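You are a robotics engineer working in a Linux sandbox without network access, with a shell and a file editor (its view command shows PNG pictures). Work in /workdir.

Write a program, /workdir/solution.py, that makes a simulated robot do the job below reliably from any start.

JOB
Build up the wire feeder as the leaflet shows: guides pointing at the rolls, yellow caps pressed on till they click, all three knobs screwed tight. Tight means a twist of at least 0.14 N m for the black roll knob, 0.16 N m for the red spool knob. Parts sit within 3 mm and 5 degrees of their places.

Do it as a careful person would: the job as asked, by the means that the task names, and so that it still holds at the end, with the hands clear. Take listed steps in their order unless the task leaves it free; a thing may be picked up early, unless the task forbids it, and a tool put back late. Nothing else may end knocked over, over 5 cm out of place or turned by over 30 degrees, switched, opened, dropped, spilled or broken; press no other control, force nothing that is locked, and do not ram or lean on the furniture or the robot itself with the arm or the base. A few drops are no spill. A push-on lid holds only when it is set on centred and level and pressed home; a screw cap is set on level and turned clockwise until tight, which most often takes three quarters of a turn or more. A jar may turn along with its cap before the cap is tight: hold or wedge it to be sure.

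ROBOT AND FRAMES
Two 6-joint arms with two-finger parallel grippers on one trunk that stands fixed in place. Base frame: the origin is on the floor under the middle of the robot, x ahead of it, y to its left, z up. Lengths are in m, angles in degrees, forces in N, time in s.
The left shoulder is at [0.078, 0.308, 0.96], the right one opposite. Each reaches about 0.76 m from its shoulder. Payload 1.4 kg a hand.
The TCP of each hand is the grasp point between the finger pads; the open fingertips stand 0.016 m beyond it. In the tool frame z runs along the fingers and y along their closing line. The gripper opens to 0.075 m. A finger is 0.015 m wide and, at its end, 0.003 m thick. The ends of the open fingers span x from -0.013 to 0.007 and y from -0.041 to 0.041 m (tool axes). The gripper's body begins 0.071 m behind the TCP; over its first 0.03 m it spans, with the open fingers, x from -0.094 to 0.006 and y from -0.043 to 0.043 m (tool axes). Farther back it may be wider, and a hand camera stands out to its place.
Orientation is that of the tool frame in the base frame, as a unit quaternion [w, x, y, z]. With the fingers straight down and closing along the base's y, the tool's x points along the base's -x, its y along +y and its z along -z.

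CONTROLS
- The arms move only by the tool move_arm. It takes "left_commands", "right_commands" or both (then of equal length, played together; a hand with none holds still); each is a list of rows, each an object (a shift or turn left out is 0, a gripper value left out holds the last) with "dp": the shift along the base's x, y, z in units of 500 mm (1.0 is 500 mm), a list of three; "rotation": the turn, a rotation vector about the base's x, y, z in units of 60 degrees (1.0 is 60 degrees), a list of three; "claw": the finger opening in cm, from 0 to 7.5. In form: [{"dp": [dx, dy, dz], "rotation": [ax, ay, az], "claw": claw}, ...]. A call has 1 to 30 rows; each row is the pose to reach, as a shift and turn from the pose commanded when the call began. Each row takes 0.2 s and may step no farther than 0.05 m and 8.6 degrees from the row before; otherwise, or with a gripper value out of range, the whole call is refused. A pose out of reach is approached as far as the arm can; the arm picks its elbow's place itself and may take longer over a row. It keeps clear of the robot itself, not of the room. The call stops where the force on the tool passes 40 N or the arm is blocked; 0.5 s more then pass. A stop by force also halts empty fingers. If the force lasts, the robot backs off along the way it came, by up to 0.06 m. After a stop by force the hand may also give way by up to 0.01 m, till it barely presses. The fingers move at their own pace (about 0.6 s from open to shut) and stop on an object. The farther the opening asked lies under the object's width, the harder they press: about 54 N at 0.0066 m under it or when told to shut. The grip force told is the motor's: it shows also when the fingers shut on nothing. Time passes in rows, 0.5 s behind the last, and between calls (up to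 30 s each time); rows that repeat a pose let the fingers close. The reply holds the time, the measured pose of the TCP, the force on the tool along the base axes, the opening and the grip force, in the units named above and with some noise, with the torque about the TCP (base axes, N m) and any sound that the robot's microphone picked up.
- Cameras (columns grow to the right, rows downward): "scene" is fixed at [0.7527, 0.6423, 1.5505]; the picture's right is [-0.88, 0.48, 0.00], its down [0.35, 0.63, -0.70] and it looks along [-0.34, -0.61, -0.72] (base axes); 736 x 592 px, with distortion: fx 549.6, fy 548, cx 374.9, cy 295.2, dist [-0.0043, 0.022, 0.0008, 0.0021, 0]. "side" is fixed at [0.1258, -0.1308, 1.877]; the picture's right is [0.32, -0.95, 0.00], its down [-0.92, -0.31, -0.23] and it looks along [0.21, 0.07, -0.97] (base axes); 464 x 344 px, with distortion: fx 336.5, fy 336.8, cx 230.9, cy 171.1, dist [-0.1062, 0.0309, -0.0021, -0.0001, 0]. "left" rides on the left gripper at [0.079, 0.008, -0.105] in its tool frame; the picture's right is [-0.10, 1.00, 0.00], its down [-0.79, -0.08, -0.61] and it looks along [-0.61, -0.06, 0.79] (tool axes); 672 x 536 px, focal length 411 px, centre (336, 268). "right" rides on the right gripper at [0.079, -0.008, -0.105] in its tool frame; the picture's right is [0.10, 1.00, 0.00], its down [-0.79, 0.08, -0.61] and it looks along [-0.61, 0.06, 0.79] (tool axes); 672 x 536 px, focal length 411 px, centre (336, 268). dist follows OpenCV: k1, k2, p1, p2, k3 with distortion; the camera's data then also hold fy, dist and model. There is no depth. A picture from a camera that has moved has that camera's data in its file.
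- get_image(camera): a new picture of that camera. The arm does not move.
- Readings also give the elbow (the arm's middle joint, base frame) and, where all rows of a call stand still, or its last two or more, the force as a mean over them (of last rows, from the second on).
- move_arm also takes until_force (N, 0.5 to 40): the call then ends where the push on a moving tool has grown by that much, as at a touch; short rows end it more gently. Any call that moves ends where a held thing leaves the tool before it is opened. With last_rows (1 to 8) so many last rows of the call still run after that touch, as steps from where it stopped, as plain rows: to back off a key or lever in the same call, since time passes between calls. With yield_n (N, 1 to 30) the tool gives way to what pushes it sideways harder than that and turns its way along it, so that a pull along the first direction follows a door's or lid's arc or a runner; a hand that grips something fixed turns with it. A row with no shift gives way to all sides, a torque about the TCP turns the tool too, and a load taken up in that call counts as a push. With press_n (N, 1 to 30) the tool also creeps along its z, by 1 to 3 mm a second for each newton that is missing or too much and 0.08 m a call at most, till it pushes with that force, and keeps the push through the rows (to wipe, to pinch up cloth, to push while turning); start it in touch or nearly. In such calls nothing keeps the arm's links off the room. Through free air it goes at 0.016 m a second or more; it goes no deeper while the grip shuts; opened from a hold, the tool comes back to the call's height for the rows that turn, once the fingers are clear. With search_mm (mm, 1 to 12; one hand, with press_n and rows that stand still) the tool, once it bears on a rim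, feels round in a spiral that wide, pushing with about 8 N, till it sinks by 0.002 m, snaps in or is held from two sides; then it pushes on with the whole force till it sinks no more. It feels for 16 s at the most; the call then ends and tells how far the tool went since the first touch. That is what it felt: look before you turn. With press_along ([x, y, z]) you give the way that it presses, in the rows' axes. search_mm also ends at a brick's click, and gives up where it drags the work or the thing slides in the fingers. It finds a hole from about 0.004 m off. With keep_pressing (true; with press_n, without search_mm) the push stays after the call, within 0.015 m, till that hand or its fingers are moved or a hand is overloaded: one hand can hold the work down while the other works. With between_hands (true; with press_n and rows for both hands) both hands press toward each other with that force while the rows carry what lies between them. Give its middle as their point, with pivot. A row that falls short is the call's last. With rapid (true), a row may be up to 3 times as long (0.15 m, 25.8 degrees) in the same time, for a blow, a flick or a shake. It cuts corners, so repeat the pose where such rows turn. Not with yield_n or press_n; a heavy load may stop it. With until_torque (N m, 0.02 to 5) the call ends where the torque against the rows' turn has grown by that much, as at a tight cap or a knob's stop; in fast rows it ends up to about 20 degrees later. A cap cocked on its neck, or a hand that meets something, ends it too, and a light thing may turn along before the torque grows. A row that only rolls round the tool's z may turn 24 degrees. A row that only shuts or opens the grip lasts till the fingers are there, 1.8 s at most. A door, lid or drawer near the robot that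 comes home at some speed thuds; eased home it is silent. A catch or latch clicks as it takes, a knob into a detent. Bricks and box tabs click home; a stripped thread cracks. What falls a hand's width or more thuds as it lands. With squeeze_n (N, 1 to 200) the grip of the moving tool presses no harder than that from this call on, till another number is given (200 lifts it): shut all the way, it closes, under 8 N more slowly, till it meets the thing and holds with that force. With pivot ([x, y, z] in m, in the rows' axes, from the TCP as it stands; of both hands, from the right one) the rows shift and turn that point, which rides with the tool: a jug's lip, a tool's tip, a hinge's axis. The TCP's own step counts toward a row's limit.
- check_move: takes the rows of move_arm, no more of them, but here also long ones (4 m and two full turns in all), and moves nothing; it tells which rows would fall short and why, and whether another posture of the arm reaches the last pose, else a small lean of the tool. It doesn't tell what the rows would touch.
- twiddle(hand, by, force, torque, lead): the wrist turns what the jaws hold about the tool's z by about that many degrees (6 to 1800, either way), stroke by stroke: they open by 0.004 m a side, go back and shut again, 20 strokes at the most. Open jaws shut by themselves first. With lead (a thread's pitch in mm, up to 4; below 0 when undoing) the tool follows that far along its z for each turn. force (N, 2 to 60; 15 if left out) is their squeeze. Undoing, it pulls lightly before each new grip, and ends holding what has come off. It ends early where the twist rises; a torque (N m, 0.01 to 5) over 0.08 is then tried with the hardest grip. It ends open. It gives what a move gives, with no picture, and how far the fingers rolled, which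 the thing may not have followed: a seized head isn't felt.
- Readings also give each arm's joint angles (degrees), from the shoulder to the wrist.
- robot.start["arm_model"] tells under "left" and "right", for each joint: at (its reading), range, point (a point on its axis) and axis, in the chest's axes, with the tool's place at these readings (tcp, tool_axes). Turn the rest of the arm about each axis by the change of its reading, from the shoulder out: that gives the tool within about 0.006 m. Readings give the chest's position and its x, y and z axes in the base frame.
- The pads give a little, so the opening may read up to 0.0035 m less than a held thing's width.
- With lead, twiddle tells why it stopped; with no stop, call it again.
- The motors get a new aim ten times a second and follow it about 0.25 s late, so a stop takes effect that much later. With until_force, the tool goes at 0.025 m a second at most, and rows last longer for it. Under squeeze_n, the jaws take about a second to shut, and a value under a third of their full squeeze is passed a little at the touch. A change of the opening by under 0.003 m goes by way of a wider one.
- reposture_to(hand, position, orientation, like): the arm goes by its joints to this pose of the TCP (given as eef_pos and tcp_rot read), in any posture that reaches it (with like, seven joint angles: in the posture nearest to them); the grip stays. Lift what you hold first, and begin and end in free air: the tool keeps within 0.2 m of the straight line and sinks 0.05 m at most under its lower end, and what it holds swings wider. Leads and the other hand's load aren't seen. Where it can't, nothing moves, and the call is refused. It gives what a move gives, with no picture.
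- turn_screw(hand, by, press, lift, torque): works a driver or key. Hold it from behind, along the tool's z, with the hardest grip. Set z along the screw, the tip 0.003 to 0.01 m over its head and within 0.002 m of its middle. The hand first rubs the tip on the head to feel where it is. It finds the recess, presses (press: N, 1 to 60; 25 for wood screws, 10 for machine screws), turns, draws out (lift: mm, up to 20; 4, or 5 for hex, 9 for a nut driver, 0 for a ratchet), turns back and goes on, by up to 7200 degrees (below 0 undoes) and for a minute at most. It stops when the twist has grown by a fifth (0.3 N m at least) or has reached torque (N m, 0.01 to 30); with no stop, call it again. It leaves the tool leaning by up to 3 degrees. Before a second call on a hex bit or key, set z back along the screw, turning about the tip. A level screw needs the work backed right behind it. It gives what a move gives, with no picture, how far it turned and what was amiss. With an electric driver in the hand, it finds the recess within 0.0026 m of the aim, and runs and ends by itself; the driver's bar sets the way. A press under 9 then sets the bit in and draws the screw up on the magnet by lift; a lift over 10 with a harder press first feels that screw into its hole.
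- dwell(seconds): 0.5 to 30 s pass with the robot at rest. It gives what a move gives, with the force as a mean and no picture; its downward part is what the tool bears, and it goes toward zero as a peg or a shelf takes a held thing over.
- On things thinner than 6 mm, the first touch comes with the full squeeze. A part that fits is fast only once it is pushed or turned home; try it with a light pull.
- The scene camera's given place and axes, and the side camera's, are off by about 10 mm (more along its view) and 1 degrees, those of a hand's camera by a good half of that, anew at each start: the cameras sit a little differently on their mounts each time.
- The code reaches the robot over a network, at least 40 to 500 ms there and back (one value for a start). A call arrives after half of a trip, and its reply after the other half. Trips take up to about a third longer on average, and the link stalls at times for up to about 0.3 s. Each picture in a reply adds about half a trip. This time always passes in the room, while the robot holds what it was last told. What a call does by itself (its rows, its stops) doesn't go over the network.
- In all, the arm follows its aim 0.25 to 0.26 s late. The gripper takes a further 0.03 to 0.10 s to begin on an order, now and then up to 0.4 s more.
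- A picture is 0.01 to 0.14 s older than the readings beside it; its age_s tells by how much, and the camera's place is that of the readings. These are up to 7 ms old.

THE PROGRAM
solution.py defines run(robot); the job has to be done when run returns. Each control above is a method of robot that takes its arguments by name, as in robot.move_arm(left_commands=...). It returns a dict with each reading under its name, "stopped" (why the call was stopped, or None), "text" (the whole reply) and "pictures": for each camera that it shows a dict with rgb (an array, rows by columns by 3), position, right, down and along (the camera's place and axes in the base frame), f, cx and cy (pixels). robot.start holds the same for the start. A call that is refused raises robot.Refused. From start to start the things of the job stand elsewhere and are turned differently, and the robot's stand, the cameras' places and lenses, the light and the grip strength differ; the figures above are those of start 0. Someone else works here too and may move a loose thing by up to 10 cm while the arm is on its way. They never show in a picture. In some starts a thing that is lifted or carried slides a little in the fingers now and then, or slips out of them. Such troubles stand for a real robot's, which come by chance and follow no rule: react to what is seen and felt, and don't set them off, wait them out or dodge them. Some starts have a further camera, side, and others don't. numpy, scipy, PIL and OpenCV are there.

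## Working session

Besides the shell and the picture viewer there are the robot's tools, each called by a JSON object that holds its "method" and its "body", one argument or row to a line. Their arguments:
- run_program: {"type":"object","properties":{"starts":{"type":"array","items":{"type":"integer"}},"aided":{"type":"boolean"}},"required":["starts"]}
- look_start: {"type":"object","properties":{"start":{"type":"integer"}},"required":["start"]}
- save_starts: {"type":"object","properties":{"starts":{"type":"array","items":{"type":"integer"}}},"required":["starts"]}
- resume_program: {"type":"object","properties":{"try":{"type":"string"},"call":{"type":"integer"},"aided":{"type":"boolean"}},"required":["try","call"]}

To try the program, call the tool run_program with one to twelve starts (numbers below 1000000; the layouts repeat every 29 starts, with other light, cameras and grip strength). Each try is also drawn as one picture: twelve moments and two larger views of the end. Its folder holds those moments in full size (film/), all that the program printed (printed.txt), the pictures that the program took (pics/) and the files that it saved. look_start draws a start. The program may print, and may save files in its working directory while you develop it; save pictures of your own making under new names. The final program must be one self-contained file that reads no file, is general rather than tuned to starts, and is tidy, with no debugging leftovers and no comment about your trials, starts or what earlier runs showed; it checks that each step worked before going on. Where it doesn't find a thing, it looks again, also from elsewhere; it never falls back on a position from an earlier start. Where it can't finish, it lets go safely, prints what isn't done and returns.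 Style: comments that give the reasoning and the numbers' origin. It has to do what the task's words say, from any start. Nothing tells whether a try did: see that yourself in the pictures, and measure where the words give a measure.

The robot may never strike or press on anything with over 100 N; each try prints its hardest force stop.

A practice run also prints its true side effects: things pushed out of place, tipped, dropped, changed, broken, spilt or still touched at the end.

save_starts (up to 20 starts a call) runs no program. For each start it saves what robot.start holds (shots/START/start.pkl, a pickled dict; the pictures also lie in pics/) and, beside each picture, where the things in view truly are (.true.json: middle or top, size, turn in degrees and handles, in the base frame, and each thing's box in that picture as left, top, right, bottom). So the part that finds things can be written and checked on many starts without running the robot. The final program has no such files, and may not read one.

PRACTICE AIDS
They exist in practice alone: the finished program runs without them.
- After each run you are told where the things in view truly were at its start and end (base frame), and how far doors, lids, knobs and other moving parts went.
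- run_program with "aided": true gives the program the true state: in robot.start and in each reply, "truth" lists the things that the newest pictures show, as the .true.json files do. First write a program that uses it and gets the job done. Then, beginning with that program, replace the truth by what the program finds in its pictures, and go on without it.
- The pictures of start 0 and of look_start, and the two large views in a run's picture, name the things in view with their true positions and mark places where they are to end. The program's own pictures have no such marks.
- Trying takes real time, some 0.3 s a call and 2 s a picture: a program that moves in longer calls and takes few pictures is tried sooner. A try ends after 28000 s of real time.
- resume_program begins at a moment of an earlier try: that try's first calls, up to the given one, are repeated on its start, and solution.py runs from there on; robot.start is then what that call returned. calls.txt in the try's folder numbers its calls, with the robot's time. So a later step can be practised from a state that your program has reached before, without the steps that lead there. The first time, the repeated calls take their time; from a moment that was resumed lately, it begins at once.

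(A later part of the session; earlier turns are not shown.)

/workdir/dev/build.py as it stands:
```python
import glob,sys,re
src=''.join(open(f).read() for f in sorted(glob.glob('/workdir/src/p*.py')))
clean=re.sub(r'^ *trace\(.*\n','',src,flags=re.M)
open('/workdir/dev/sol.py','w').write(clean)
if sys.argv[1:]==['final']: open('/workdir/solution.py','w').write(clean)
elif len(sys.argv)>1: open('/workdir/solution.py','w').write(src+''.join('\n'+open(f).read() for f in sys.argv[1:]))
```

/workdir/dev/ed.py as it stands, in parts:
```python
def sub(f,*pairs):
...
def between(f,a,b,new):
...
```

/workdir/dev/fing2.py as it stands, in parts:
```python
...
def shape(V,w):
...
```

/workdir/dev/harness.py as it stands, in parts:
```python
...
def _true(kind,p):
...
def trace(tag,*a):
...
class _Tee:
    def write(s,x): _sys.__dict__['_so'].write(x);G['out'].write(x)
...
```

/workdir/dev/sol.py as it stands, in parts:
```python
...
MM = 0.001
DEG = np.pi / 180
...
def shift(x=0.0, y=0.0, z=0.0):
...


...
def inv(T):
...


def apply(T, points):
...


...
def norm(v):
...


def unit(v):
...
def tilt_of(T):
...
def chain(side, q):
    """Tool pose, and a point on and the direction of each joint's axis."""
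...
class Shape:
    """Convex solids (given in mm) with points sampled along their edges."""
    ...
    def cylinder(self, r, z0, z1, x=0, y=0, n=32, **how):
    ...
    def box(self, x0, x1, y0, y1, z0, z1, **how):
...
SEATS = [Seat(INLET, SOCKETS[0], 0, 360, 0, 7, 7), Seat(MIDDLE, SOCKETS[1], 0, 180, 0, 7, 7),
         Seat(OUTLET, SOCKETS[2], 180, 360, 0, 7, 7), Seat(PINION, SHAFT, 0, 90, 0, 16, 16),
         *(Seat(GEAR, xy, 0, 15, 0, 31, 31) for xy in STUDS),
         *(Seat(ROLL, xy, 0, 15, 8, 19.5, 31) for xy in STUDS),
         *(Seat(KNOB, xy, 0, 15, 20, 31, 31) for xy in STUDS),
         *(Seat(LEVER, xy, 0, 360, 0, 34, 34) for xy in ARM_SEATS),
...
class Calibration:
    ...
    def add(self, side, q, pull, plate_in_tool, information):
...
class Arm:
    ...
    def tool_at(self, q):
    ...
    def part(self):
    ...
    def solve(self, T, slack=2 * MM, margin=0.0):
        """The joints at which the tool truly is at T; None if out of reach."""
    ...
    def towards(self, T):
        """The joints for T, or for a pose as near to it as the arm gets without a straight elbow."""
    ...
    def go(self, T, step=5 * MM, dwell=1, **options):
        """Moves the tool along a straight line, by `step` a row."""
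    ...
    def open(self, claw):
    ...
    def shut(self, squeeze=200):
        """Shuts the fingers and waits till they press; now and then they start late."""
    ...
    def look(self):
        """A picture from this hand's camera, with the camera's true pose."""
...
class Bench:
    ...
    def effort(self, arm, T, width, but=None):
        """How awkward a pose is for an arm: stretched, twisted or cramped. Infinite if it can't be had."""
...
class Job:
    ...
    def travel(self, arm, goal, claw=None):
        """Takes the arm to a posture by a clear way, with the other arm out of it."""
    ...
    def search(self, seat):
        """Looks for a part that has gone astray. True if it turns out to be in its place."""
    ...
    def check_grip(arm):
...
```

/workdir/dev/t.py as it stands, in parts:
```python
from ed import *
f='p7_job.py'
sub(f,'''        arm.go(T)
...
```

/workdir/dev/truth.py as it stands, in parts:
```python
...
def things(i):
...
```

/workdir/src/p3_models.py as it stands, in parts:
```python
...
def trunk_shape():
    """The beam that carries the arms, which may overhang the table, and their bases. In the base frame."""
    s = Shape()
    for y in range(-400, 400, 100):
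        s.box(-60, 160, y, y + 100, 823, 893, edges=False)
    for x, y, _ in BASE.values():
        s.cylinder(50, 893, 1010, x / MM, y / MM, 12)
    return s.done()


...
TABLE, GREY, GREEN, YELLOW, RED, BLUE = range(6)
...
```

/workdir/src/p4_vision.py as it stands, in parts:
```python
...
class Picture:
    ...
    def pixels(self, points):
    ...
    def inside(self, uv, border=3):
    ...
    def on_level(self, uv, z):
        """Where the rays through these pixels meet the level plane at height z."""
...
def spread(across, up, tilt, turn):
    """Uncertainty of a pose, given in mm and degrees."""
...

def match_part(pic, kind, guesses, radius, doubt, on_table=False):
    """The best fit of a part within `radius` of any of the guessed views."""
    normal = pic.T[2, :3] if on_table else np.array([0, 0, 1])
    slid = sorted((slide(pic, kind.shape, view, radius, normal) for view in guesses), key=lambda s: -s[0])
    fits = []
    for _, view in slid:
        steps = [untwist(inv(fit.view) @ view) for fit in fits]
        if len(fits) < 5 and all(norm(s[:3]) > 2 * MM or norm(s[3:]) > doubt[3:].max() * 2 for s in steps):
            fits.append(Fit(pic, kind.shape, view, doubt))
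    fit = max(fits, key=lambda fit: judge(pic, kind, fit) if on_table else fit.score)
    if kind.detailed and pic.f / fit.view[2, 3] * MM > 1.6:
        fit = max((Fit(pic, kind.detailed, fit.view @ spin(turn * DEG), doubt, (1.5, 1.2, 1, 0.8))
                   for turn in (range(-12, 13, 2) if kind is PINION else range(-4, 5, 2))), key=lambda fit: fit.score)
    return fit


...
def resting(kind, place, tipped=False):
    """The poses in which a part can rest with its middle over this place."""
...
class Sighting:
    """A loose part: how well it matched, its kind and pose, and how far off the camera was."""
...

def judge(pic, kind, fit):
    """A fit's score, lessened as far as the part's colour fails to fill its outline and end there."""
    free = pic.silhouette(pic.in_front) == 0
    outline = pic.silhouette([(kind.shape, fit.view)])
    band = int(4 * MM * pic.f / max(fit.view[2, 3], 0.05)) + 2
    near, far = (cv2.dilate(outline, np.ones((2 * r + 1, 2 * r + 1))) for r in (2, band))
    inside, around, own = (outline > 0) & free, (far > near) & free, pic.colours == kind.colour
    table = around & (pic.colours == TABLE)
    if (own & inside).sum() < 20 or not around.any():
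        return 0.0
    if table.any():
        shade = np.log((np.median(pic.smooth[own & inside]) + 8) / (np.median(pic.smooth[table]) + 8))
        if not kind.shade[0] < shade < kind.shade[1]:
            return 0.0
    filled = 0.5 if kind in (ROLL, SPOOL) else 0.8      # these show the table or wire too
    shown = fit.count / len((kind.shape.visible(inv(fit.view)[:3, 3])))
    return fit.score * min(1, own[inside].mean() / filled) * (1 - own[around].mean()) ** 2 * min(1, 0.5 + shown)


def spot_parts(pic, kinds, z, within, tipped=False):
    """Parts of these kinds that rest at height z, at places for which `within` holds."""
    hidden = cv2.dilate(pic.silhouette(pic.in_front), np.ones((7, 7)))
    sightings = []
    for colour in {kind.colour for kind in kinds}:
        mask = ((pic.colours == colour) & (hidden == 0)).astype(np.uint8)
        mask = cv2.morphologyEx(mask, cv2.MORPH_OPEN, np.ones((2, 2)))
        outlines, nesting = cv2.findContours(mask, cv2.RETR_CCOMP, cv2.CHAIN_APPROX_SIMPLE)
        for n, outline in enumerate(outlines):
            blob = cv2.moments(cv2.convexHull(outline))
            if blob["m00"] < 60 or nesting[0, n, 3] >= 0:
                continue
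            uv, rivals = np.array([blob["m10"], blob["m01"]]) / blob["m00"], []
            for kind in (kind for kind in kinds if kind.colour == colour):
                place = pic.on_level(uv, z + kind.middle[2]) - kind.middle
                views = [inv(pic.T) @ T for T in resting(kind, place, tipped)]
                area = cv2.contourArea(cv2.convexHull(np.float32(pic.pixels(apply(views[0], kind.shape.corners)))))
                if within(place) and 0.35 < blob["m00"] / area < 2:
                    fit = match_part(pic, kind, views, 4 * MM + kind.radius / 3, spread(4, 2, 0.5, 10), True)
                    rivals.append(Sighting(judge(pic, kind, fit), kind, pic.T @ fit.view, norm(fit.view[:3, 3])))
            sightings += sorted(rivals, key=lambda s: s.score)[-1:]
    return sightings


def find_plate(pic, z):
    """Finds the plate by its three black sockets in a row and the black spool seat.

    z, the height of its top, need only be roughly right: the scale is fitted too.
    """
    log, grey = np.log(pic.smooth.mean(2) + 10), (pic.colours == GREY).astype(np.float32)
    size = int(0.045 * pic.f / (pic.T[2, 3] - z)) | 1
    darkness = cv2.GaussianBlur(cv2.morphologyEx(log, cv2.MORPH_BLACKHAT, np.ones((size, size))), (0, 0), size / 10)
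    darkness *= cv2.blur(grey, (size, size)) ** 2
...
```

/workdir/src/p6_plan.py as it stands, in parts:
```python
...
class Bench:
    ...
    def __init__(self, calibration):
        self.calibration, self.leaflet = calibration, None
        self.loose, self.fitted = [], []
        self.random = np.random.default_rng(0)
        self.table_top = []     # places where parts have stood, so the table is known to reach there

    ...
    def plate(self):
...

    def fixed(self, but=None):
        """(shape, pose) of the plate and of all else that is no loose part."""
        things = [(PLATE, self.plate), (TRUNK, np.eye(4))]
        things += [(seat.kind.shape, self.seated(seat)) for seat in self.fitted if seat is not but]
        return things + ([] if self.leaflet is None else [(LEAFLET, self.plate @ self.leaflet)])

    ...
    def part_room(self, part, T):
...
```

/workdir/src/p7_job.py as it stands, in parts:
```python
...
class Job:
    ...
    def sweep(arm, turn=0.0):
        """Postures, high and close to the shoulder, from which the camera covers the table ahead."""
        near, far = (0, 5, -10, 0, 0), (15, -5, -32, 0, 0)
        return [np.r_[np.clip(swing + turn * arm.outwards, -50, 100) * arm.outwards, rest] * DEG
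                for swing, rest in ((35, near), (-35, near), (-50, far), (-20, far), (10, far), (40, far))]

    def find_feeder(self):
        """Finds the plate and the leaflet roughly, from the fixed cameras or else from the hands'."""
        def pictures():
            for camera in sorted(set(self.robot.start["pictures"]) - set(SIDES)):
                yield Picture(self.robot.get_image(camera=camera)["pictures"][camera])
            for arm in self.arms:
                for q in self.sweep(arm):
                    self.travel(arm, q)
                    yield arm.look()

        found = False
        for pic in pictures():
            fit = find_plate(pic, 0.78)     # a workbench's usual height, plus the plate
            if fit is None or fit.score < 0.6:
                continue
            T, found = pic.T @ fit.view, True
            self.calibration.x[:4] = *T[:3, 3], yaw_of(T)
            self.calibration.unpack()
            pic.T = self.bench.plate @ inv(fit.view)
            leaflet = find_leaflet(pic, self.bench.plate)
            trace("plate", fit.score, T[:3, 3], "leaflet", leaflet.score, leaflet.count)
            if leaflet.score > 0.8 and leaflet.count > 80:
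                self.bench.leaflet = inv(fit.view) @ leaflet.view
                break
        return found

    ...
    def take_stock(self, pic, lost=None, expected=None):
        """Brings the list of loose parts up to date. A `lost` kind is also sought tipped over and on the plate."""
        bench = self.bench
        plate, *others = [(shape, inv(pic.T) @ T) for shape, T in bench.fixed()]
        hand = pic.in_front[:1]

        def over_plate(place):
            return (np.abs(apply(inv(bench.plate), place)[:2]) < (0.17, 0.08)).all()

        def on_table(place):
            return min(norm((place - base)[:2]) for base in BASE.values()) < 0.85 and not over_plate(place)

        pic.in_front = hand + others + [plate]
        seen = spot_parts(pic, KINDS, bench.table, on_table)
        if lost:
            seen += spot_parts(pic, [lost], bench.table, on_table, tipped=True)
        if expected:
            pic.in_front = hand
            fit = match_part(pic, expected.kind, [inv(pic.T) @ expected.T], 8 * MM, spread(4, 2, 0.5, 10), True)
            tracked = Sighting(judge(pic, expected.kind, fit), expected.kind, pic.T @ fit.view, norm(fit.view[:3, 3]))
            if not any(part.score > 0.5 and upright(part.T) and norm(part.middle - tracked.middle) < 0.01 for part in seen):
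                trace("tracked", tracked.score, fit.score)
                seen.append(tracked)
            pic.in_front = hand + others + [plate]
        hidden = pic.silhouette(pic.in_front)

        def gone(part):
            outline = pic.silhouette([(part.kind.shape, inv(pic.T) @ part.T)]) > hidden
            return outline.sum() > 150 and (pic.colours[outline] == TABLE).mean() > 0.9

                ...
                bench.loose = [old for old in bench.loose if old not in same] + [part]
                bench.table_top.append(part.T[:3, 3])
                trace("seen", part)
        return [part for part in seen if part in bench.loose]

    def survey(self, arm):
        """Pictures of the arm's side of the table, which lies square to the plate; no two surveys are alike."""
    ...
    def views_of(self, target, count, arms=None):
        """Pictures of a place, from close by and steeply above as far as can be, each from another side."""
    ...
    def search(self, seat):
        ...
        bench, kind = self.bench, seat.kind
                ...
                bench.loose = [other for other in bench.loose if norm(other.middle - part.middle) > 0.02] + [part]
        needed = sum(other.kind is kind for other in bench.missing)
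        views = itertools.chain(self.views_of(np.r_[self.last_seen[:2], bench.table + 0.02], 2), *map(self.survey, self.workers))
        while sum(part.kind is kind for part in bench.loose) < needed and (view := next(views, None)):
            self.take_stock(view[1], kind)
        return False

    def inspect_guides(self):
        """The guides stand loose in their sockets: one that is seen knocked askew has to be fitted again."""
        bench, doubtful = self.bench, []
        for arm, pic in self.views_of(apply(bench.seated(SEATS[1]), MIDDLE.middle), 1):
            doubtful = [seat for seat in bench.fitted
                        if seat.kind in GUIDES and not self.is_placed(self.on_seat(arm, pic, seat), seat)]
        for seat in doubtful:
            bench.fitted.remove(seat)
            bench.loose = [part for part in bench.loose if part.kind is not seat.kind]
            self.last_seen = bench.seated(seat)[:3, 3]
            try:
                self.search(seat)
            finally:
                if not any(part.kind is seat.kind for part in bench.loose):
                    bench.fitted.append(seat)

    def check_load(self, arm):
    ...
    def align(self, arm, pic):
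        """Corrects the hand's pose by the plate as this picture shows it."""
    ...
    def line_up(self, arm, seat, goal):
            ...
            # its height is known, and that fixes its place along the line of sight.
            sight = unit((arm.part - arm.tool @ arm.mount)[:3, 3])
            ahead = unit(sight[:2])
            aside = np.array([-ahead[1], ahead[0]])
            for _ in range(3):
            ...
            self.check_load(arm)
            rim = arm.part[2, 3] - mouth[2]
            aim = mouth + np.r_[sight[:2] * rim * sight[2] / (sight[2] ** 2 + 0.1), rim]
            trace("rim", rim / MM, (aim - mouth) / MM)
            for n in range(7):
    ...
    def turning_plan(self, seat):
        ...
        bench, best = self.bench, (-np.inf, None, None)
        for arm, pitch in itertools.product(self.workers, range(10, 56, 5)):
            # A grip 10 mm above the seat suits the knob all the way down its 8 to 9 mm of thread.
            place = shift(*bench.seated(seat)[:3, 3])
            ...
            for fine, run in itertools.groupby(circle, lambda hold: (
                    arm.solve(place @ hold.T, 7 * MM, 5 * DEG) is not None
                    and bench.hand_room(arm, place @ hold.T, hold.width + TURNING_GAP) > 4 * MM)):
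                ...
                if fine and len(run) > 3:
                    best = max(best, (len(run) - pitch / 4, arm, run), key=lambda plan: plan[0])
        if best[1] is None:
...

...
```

View /workdir/v/p.png

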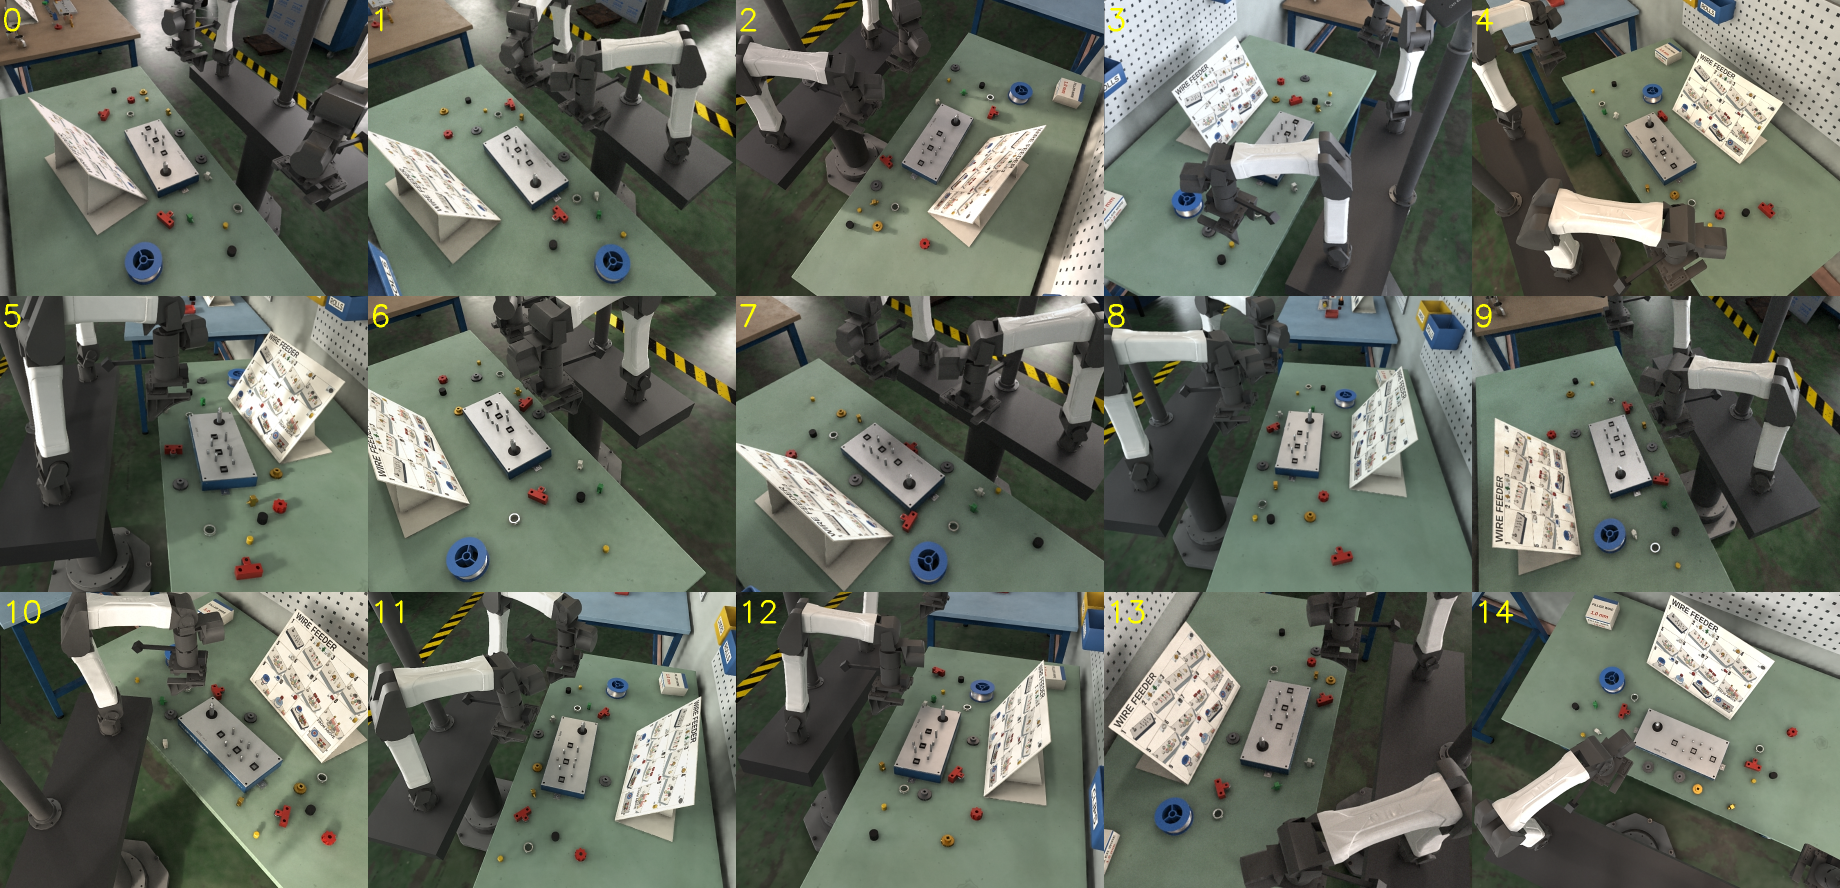

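```bash
cd /workdir/dev; cat > lu.py <<'E'
import re,glob,sys,numpy as np,collections
S=collections.defaultdict(list)
for f in sum((glob.glob(f'/workdir/runs/{int(n):03d}_start*/out.txt') for n in sys.argv[1:]),[]):
    cur=None
    for l in open(f):
        if m:=re.search(r' move (.*?) (left|right) \S+ H (\S+)',l): cur=dict(pitch=int(m[3]),pecks=[],rims=[],f=f);S[m[1]].append(cur)
        elif cur and (m:=re.search(r' peck \[(.*?)\]',l)): cur['pecks'].append(np.array(m[1].split(),float))
        elif cur and (m:=re.search(r' rim (\S+)',l)): cur['rims'].append(float(m[1]))
for k,v in S.items():
    v=[c for c in v if c['pecks']];r=[c for c in v if c['rims']]
    rim=np.array([c['rims'][0] for c in r]);first=np.array([c['rims'][0]-c['pecks'][0][2] for c in r])
    print(f'{k:20s} n {len(v)} direct {len(v)-len(r)} rim {rim.mean() if len(r) else 0:.1f}±{rim.std() if len(r) else 0:.1f} firstdepth',np.sort(first).round(1).tolist(),'pecks',sorted(len(c['pecks']) for c in v)[-6:])
E
python lu.py 19
```

```text
white inlet guide    n 12 direct 8 rim -0.4±0.8 firstdepth [-0.3, -0.2, 0.3, 0.5] pecks [1, 1, 3, 4, 4, 16]
green middle guide   n 12 direct 3 rim -0.4±0.4 firstdepth [0.5, 0.6, 0.7, 0.7, 0.9, 1.0, 1.6, 1.6, 1.8] pecks [3, 3, 3, 3, 4, 5]
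brass outlet guide   n 12 direct 10 rim 0.4±0.3 firstdepth [-0.7, 0.0] pecks [1, 1, 1, 1, 3, 4]
brass pinion         n 12 direct 7 rim 0.4±0.0 firstdepth [0.3, 0.5, 0.6, 0.7, 0.8] pecks [1, 3, 3, 3, 4, 4]
grey drive gear      n 24 direct 23 rim 0.9±0.0 firstdepth [1.3] pecks [1, 1, 1, 1, 1, 3]
steel feed roll      n 24 direct 17 rim -0.0±0.7 firstdepth [-0.5, 0.4, 0.4, 0.9, 1.0, 1.2, 1.3] pecks [3, 3, 3, 3, 4, 5]
black roll knob      n 22 direct 1 rim 0.8±0.3 firstdepth [0.4, 1.2, 3.0, 3.3, 3.4, 3.4, 3.4, 3.5, 3.6, 3.6, 3.6, 3.7, 3.7, 3.7, 3.7, 3.8, 3.8, 3.9, 4.1, 4.1, 4.1] pecks [4, 4, 4, 4, 4, 5]
red pressure arm     n 18 direct 13 rim 0.1±0.4 firstdepth [0.1, 0.4, 1.0, 1.2, 1.4] pecks [1, 3, 3, 5, 6, 16]
yellow pivot cap     n 16 direct 14 rim 0.5±0.0 firstdepth [0.4, 3.1] pecks [1, 1, 1, 1, 3, 15]
blue wire spool      n 8 direct 7 rim -0.5±0.0 firstdepth [2.6] pecks [1, 1, 1, 1, 1, 5]
red spool knob       n 9 direct 2 rim 1.1±1.2 firstdepth [1.0, 3.3, 3.3, 3.3, 4.3, 4.4, 4.6] pecks [3, 4, 6, 14, 14, 28]
```

```bash
cd /workdir/dev; cp -r ../src src_v3; python - <<'E'
from ed import *
sub('p3_models.py','''    """The beam that carries the arms, which may overhang the table, and their bases. In the base frame."""
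    s = Shape()
    for y in range(-400, 400, 100):
        s.box(-60, 160, y, y + 100, 823, 893, edges=False)
''','''    """The beam that carries the arms, as large as check_move takes it, and their bases. In the base frame."""
    s = Shape()
    for y in range(-432, 432, 108):
        s.box(-60, 162, y, y + 108, 815, 895, edges=False)
''','s.cylinder(50, 893,','s.cylinder(50, 895,')
sub('p4_vision.py','''def judge(pic, kind, fit):
    """A fit's score, lessened as far as the part's colour fails to fill its outline and end there."""
''','''def judge(pic, kind, fit, ground):
    """A fit's score, lessened as far as the part's colour fails to fill its outline and end there."""
''','''    return fit.score * min(1, own[inside].mean() / filled) * (1 - own[around].mean()) ** 2 * min(1, 0.5 + shown)
''','''    apart = 0.8 if kind.colour == ground else (1 - own[around].mean()) ** 2
    return fit.score * min(1, own[inside].mean() / filled) * apart * min(1, 0.5 + shown)


def sight(pic, kind, poses, radius, ground=TABLE):
    """The part as it is best matched within `radius` of one of these poses, on a ground of that colour."""
    fit = match_part(pic, kind, [inv(pic.T) @ T for T in poses], radius, spread(4, 2, 0.5, 10), ground)
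    return Sighting(judge(pic, kind, fit, ground), kind, pic.T @ fit.view, norm(fit.view[:3, 3]))
''','''def match_part(pic, kind, guesses, radius, doubt, on_table=False):
    """The best fit of a part within `radius` of any of the guessed views."""
    normal = pic.T[2, :3] if on_table else np.array([0, 0, 1])
''','''def match_part(pic, kind, guesses, radius, doubt, ground=None):
    """The best fit of a part within `radius` of any of the guessed views. Without a ground, it is in the hand."""
    normal = np.array([0, 0, 1]) if ground is None else pic.T[2, :3]
''','key=lambda fit: judge(pic, kind, fit) if on_table else fit.score)','key=lambda fit: fit.score if ground is None else judge(pic, kind, fit, ground))')
between('p4_vision.py','            for kind in (kind for kind in kinds if kind.colour == colour):','def find_plate','''            for kind in (kind for kind in kinds if kind.colour == colour):
                place = pic.on_level(uv, z + kind.middle[2]) - kind.middle
                poses, sightline = resting(kind, place, tipped), pic.T[:3, 3] - place
                corners = pic.pixels(apply(inv(pic.T) @ poses[0], kind.shape.corners))
                # A far or grazing view tells too little of where a thing is.
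                clear = norm(sightline) < (0.75 if unit(sightline)[2] > np.sin(20 * DEG) else 0.25)
                if clear and within(place) and 0.35 < blob["m00"] / cv2.contourArea(cv2.convexHull(np.float32(corners))) < 2:
                    rivals.append(sight(pic, kind, poses, 4 * MM + kind.radius / 3))
            for best in sorted(rivals, key=lambda part: part.score)[-1:]:
                # What the picture's border cuts off may be the corner of anything.
                best.score *= 1 if pic.inside(outline, 1).all() else 0.76
                sightings.append(best)
    return sightings


''')
between('p7_job.py','        near, far = (0, 5, -10','    def find_feeder','''        under, near, far = (20, 10, -5, 0, 0), (0, 5, -10, 0, 0), (15, -5, -32, 0, 0)
        stops = (35, near), (-35, near), (-50, far), (-20, far), (10, far), (40, far), (25, under), (-35, under)
        return [np.r_[np.clip(swing + turn * arm.outwards, -50, 100) * arm.outwards, rest] * DEG for swing, rest in stops]

''')
sub('p7_job.py','A `lost` kind is also sought tipped over and on the plate.','A `lost` kind is also sought tipped over.',
'''            fit = match_part(pic, expected.kind, [inv(pic.T) @ expected.T], 8 * MM, spread(4, 2, 0.5, 10), True)
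            tracked = Sighting(judge(pic, expected.kind, fit), expected.kind, pic.T @ fit.view, norm(fit.view[:3, 3]))
''','''            tracked = sight(pic, expected.kind, [expected.T], 8 * MM, GREY if over_plate(expected.middle) else TABLE)
''','tracked.score, fit.score','tracked.score',
'''                bench.table_top.append(part.T[:3, 3])
                trace("seen", part)
''','''                trace("seen", part)
            if part.score > 0.7 and any(old.kind is part.kind and old not in seen for old in same):
                bench.table_top.append(part.T[:3, 3])
''',
'''        needed = sum(other.kind is kind for other in bench.missing)
        views = itertools.chain(self.views_of(np.r_[self.last_seen[:2], bench.table + 0.02], 2), *map(self.survey, self.workers))
        while sum(part.kind is kind for part in bench.loose) < needed and (view := next(views, None)):
            self.take_stock(view[1], kind)
        return False
''','''        views = itertools.chain(self.views_of(np.r_[self.last_seen[:2], bench.table + 0.02], 2), *map(self.survey, self.workers))
        while bench.short_of(kind) and (view := next(views, None)):
            self.take_stock(view[1], kind)
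        # These views also show what the plate hides from the surveys.
        views = itertools.chain(*(self.views_of(apply(bench.plate, (x, 0.04, 0)), 2) for x in (-0.1, 0.1)))
        while bench.short_of(kind) and (view := next(views, None)):
            self.align(*view)
            self.take_stock(view[1], kind)
            if bench.short_of(kind):
                bench.loose += self.fallen_on_plate(view[1], kind)
        return False

    def fallen_on_plate(self, pic, kind):
        """Tries a part's edges all over the plate, against which its colour may not stand out."""
        places = apply(self.bench.plate, np.array(list(itertools.product(range(-150, 151, 50), (-50, 0, 50), [0]))) * MM)
        parts = [sight(pic, kind, resting(kind, place) + resting(kind, place, tipped=True), 28 * MM, GREY)
                 for place in places if norm(place - pic.T[:3, 3]) < 0.45]
        parts = [part for part in parts if part.score > 0.55 and self.bench.part_room(part, shift(z=4 * MM) @ part.T) > -MM]
        trace("on plate", [(round(part.score, 2), (part.middle / MM).round(), round(tilt_of(part.T) / DEG)) for part in parts])
        return sorted(parts, key=lambda part: part.score)[-1:]
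''',
'''            sight = unit((arm.part - arm.tool @ arm.mount)[:3, 3])
            ahead = unit(sight[:2])
''','''            first, sightline = arm.joints, unit((arm.part - arm.tool @ arm.mount)[:3, 3])
            ahead = unit(sightline[:2])
''',
'''            rim = arm.part[2, 3] - mouth[2]
            aim = mouth + np.r_[sight[:2] * rim * sight[2] / (sight[2] ** 2 + 0.1), rim]
''','''            rim, tried = arm.part[2, 3] - mouth[2], (arm.tool_at(first) @ arm.held)[:3, 3]
            aim = mouth + np.r_[sightline[:2] * rim * sightline[2] / (sightline[2] ** 2 + 0.1), rim]
            if aim[2] - tried[2] > 2.5 * MM:        # so the first peck was in the mouth after all
                aim[:2] = tried[:2]
''',
'''        for arm, pitch in itertools.product(self.workers, range(10, 56, 5)):
''','''        # With less than 20 mm of reach to spare the wrist falls behind its command, so that is a last resort.
        for arm, pitch, (slack, cost) in itertools.product(self.workers, range(10, 56, 5), ((22 * MM, 0), (7 * MM, 20))):
''','arm.solve(place @ hold.T, 7 * MM, 5 * DEG)','arm.solve(place @ hold.T, slack, 5 * DEG)','(len(run) - pitch / 4, arm, run)','(len(run) - pitch / 4 - cost, arm, run)')
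sub('p6_plan.py','''    def fixed(self, but=None):''','''    def short_of(self, kind):
        return sum(part.kind is kind for part in self.loose) < sum(seat.kind is kind for seat in self.missing)

    def fixed(self, but=None):''','# places where parts have stood, so the table is known to reach there','# places where a part was seen clearly and twice, so the table is sure to reach there')
E
python build.py harness.py; timeout 500 python plantest.py 0 10
```

```text
10 r52>l0 l5 l10 l35 l5 l10 l0 l50>l5 l50>l5[l10:196] l-30>l5[l10:196] l0 l25 l5 l20 l5 l54>l0[l10:196] 70s
```

```bash
cd /workdir/dev; python - <<'E'
from truth import things
K={i:[t['centre'][:2] for t in things(i) if t['name']=='brass pinion'] for i in range(29)}
print([i for i in K if not K[i]])
open('e7.py','w').write('_LAY='+repr({i:v[0] for i,v in K.items() if v})+'''
def _layout(r):
    p=[t for t in r.start['truth'] if t['name']=='brass pinion']
    return min(_LAY,key=lambda i:norm(np.array(_LAY[i])-p[0]['centre'][:2])) if p else -1
_lu=Job.line_up;_bd=Job.build;_dropped=set()
def line_up(self,arm,seat,goal):
    if G.get('drop') and seat not in _dropped:
        _dropped.add(seat);b=self.bench;rg=G['drop']
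        for _ in range(500):
            T=goal.copy();T[:3,3]=apply(b.plate,(rg.uniform(-.15,.15),rg.uniform(-.06,.06),.002));H=shift(z=rg.uniform(.02,.05))@T@inv(arm.held)
            if b.part_room(Sighting(1,seat.kind,shift(z=.012)@T,0),shift(z=.012)@T)>.009 and b.part_room(Sighting(1,seat.kind,T,0),T)>0.001 and b.effort(arm,H,arm.opening)<5: break
        self.travel(arm,arm.towards(H));arm.open(arm.opening+.01);arm.go(shift(z=.04)@arm.tool);arm.shut();arm.look();t=_true(seat.kind,T[:3,3]);print('DROP',seat.kind.name,t and (t['centre'],t['tilt']));self.check_grip(arm)
    return _lu(self,arm,seat,goal)
def build(self):
    n=_layout(self.robot)
    if n not in _DROP: return _bd(self)
    G['drop']=np.random.default_rng(n)
    for i in _DROP[n]:
        if self.fit(SEATS[i]): self.bench.fitted.append(SEATS[i])
        else: print('FAILED',SEATS[i].kind.name)
Job.line_up=line_up;Job.build=build
_DROP={1:(0,3,4,6),3:(1,4,10,12),5:(4,6,2,0),8:(4,6,10,8)}
''')
E
python build.py harness.py e7.py
```

```text
[]
```

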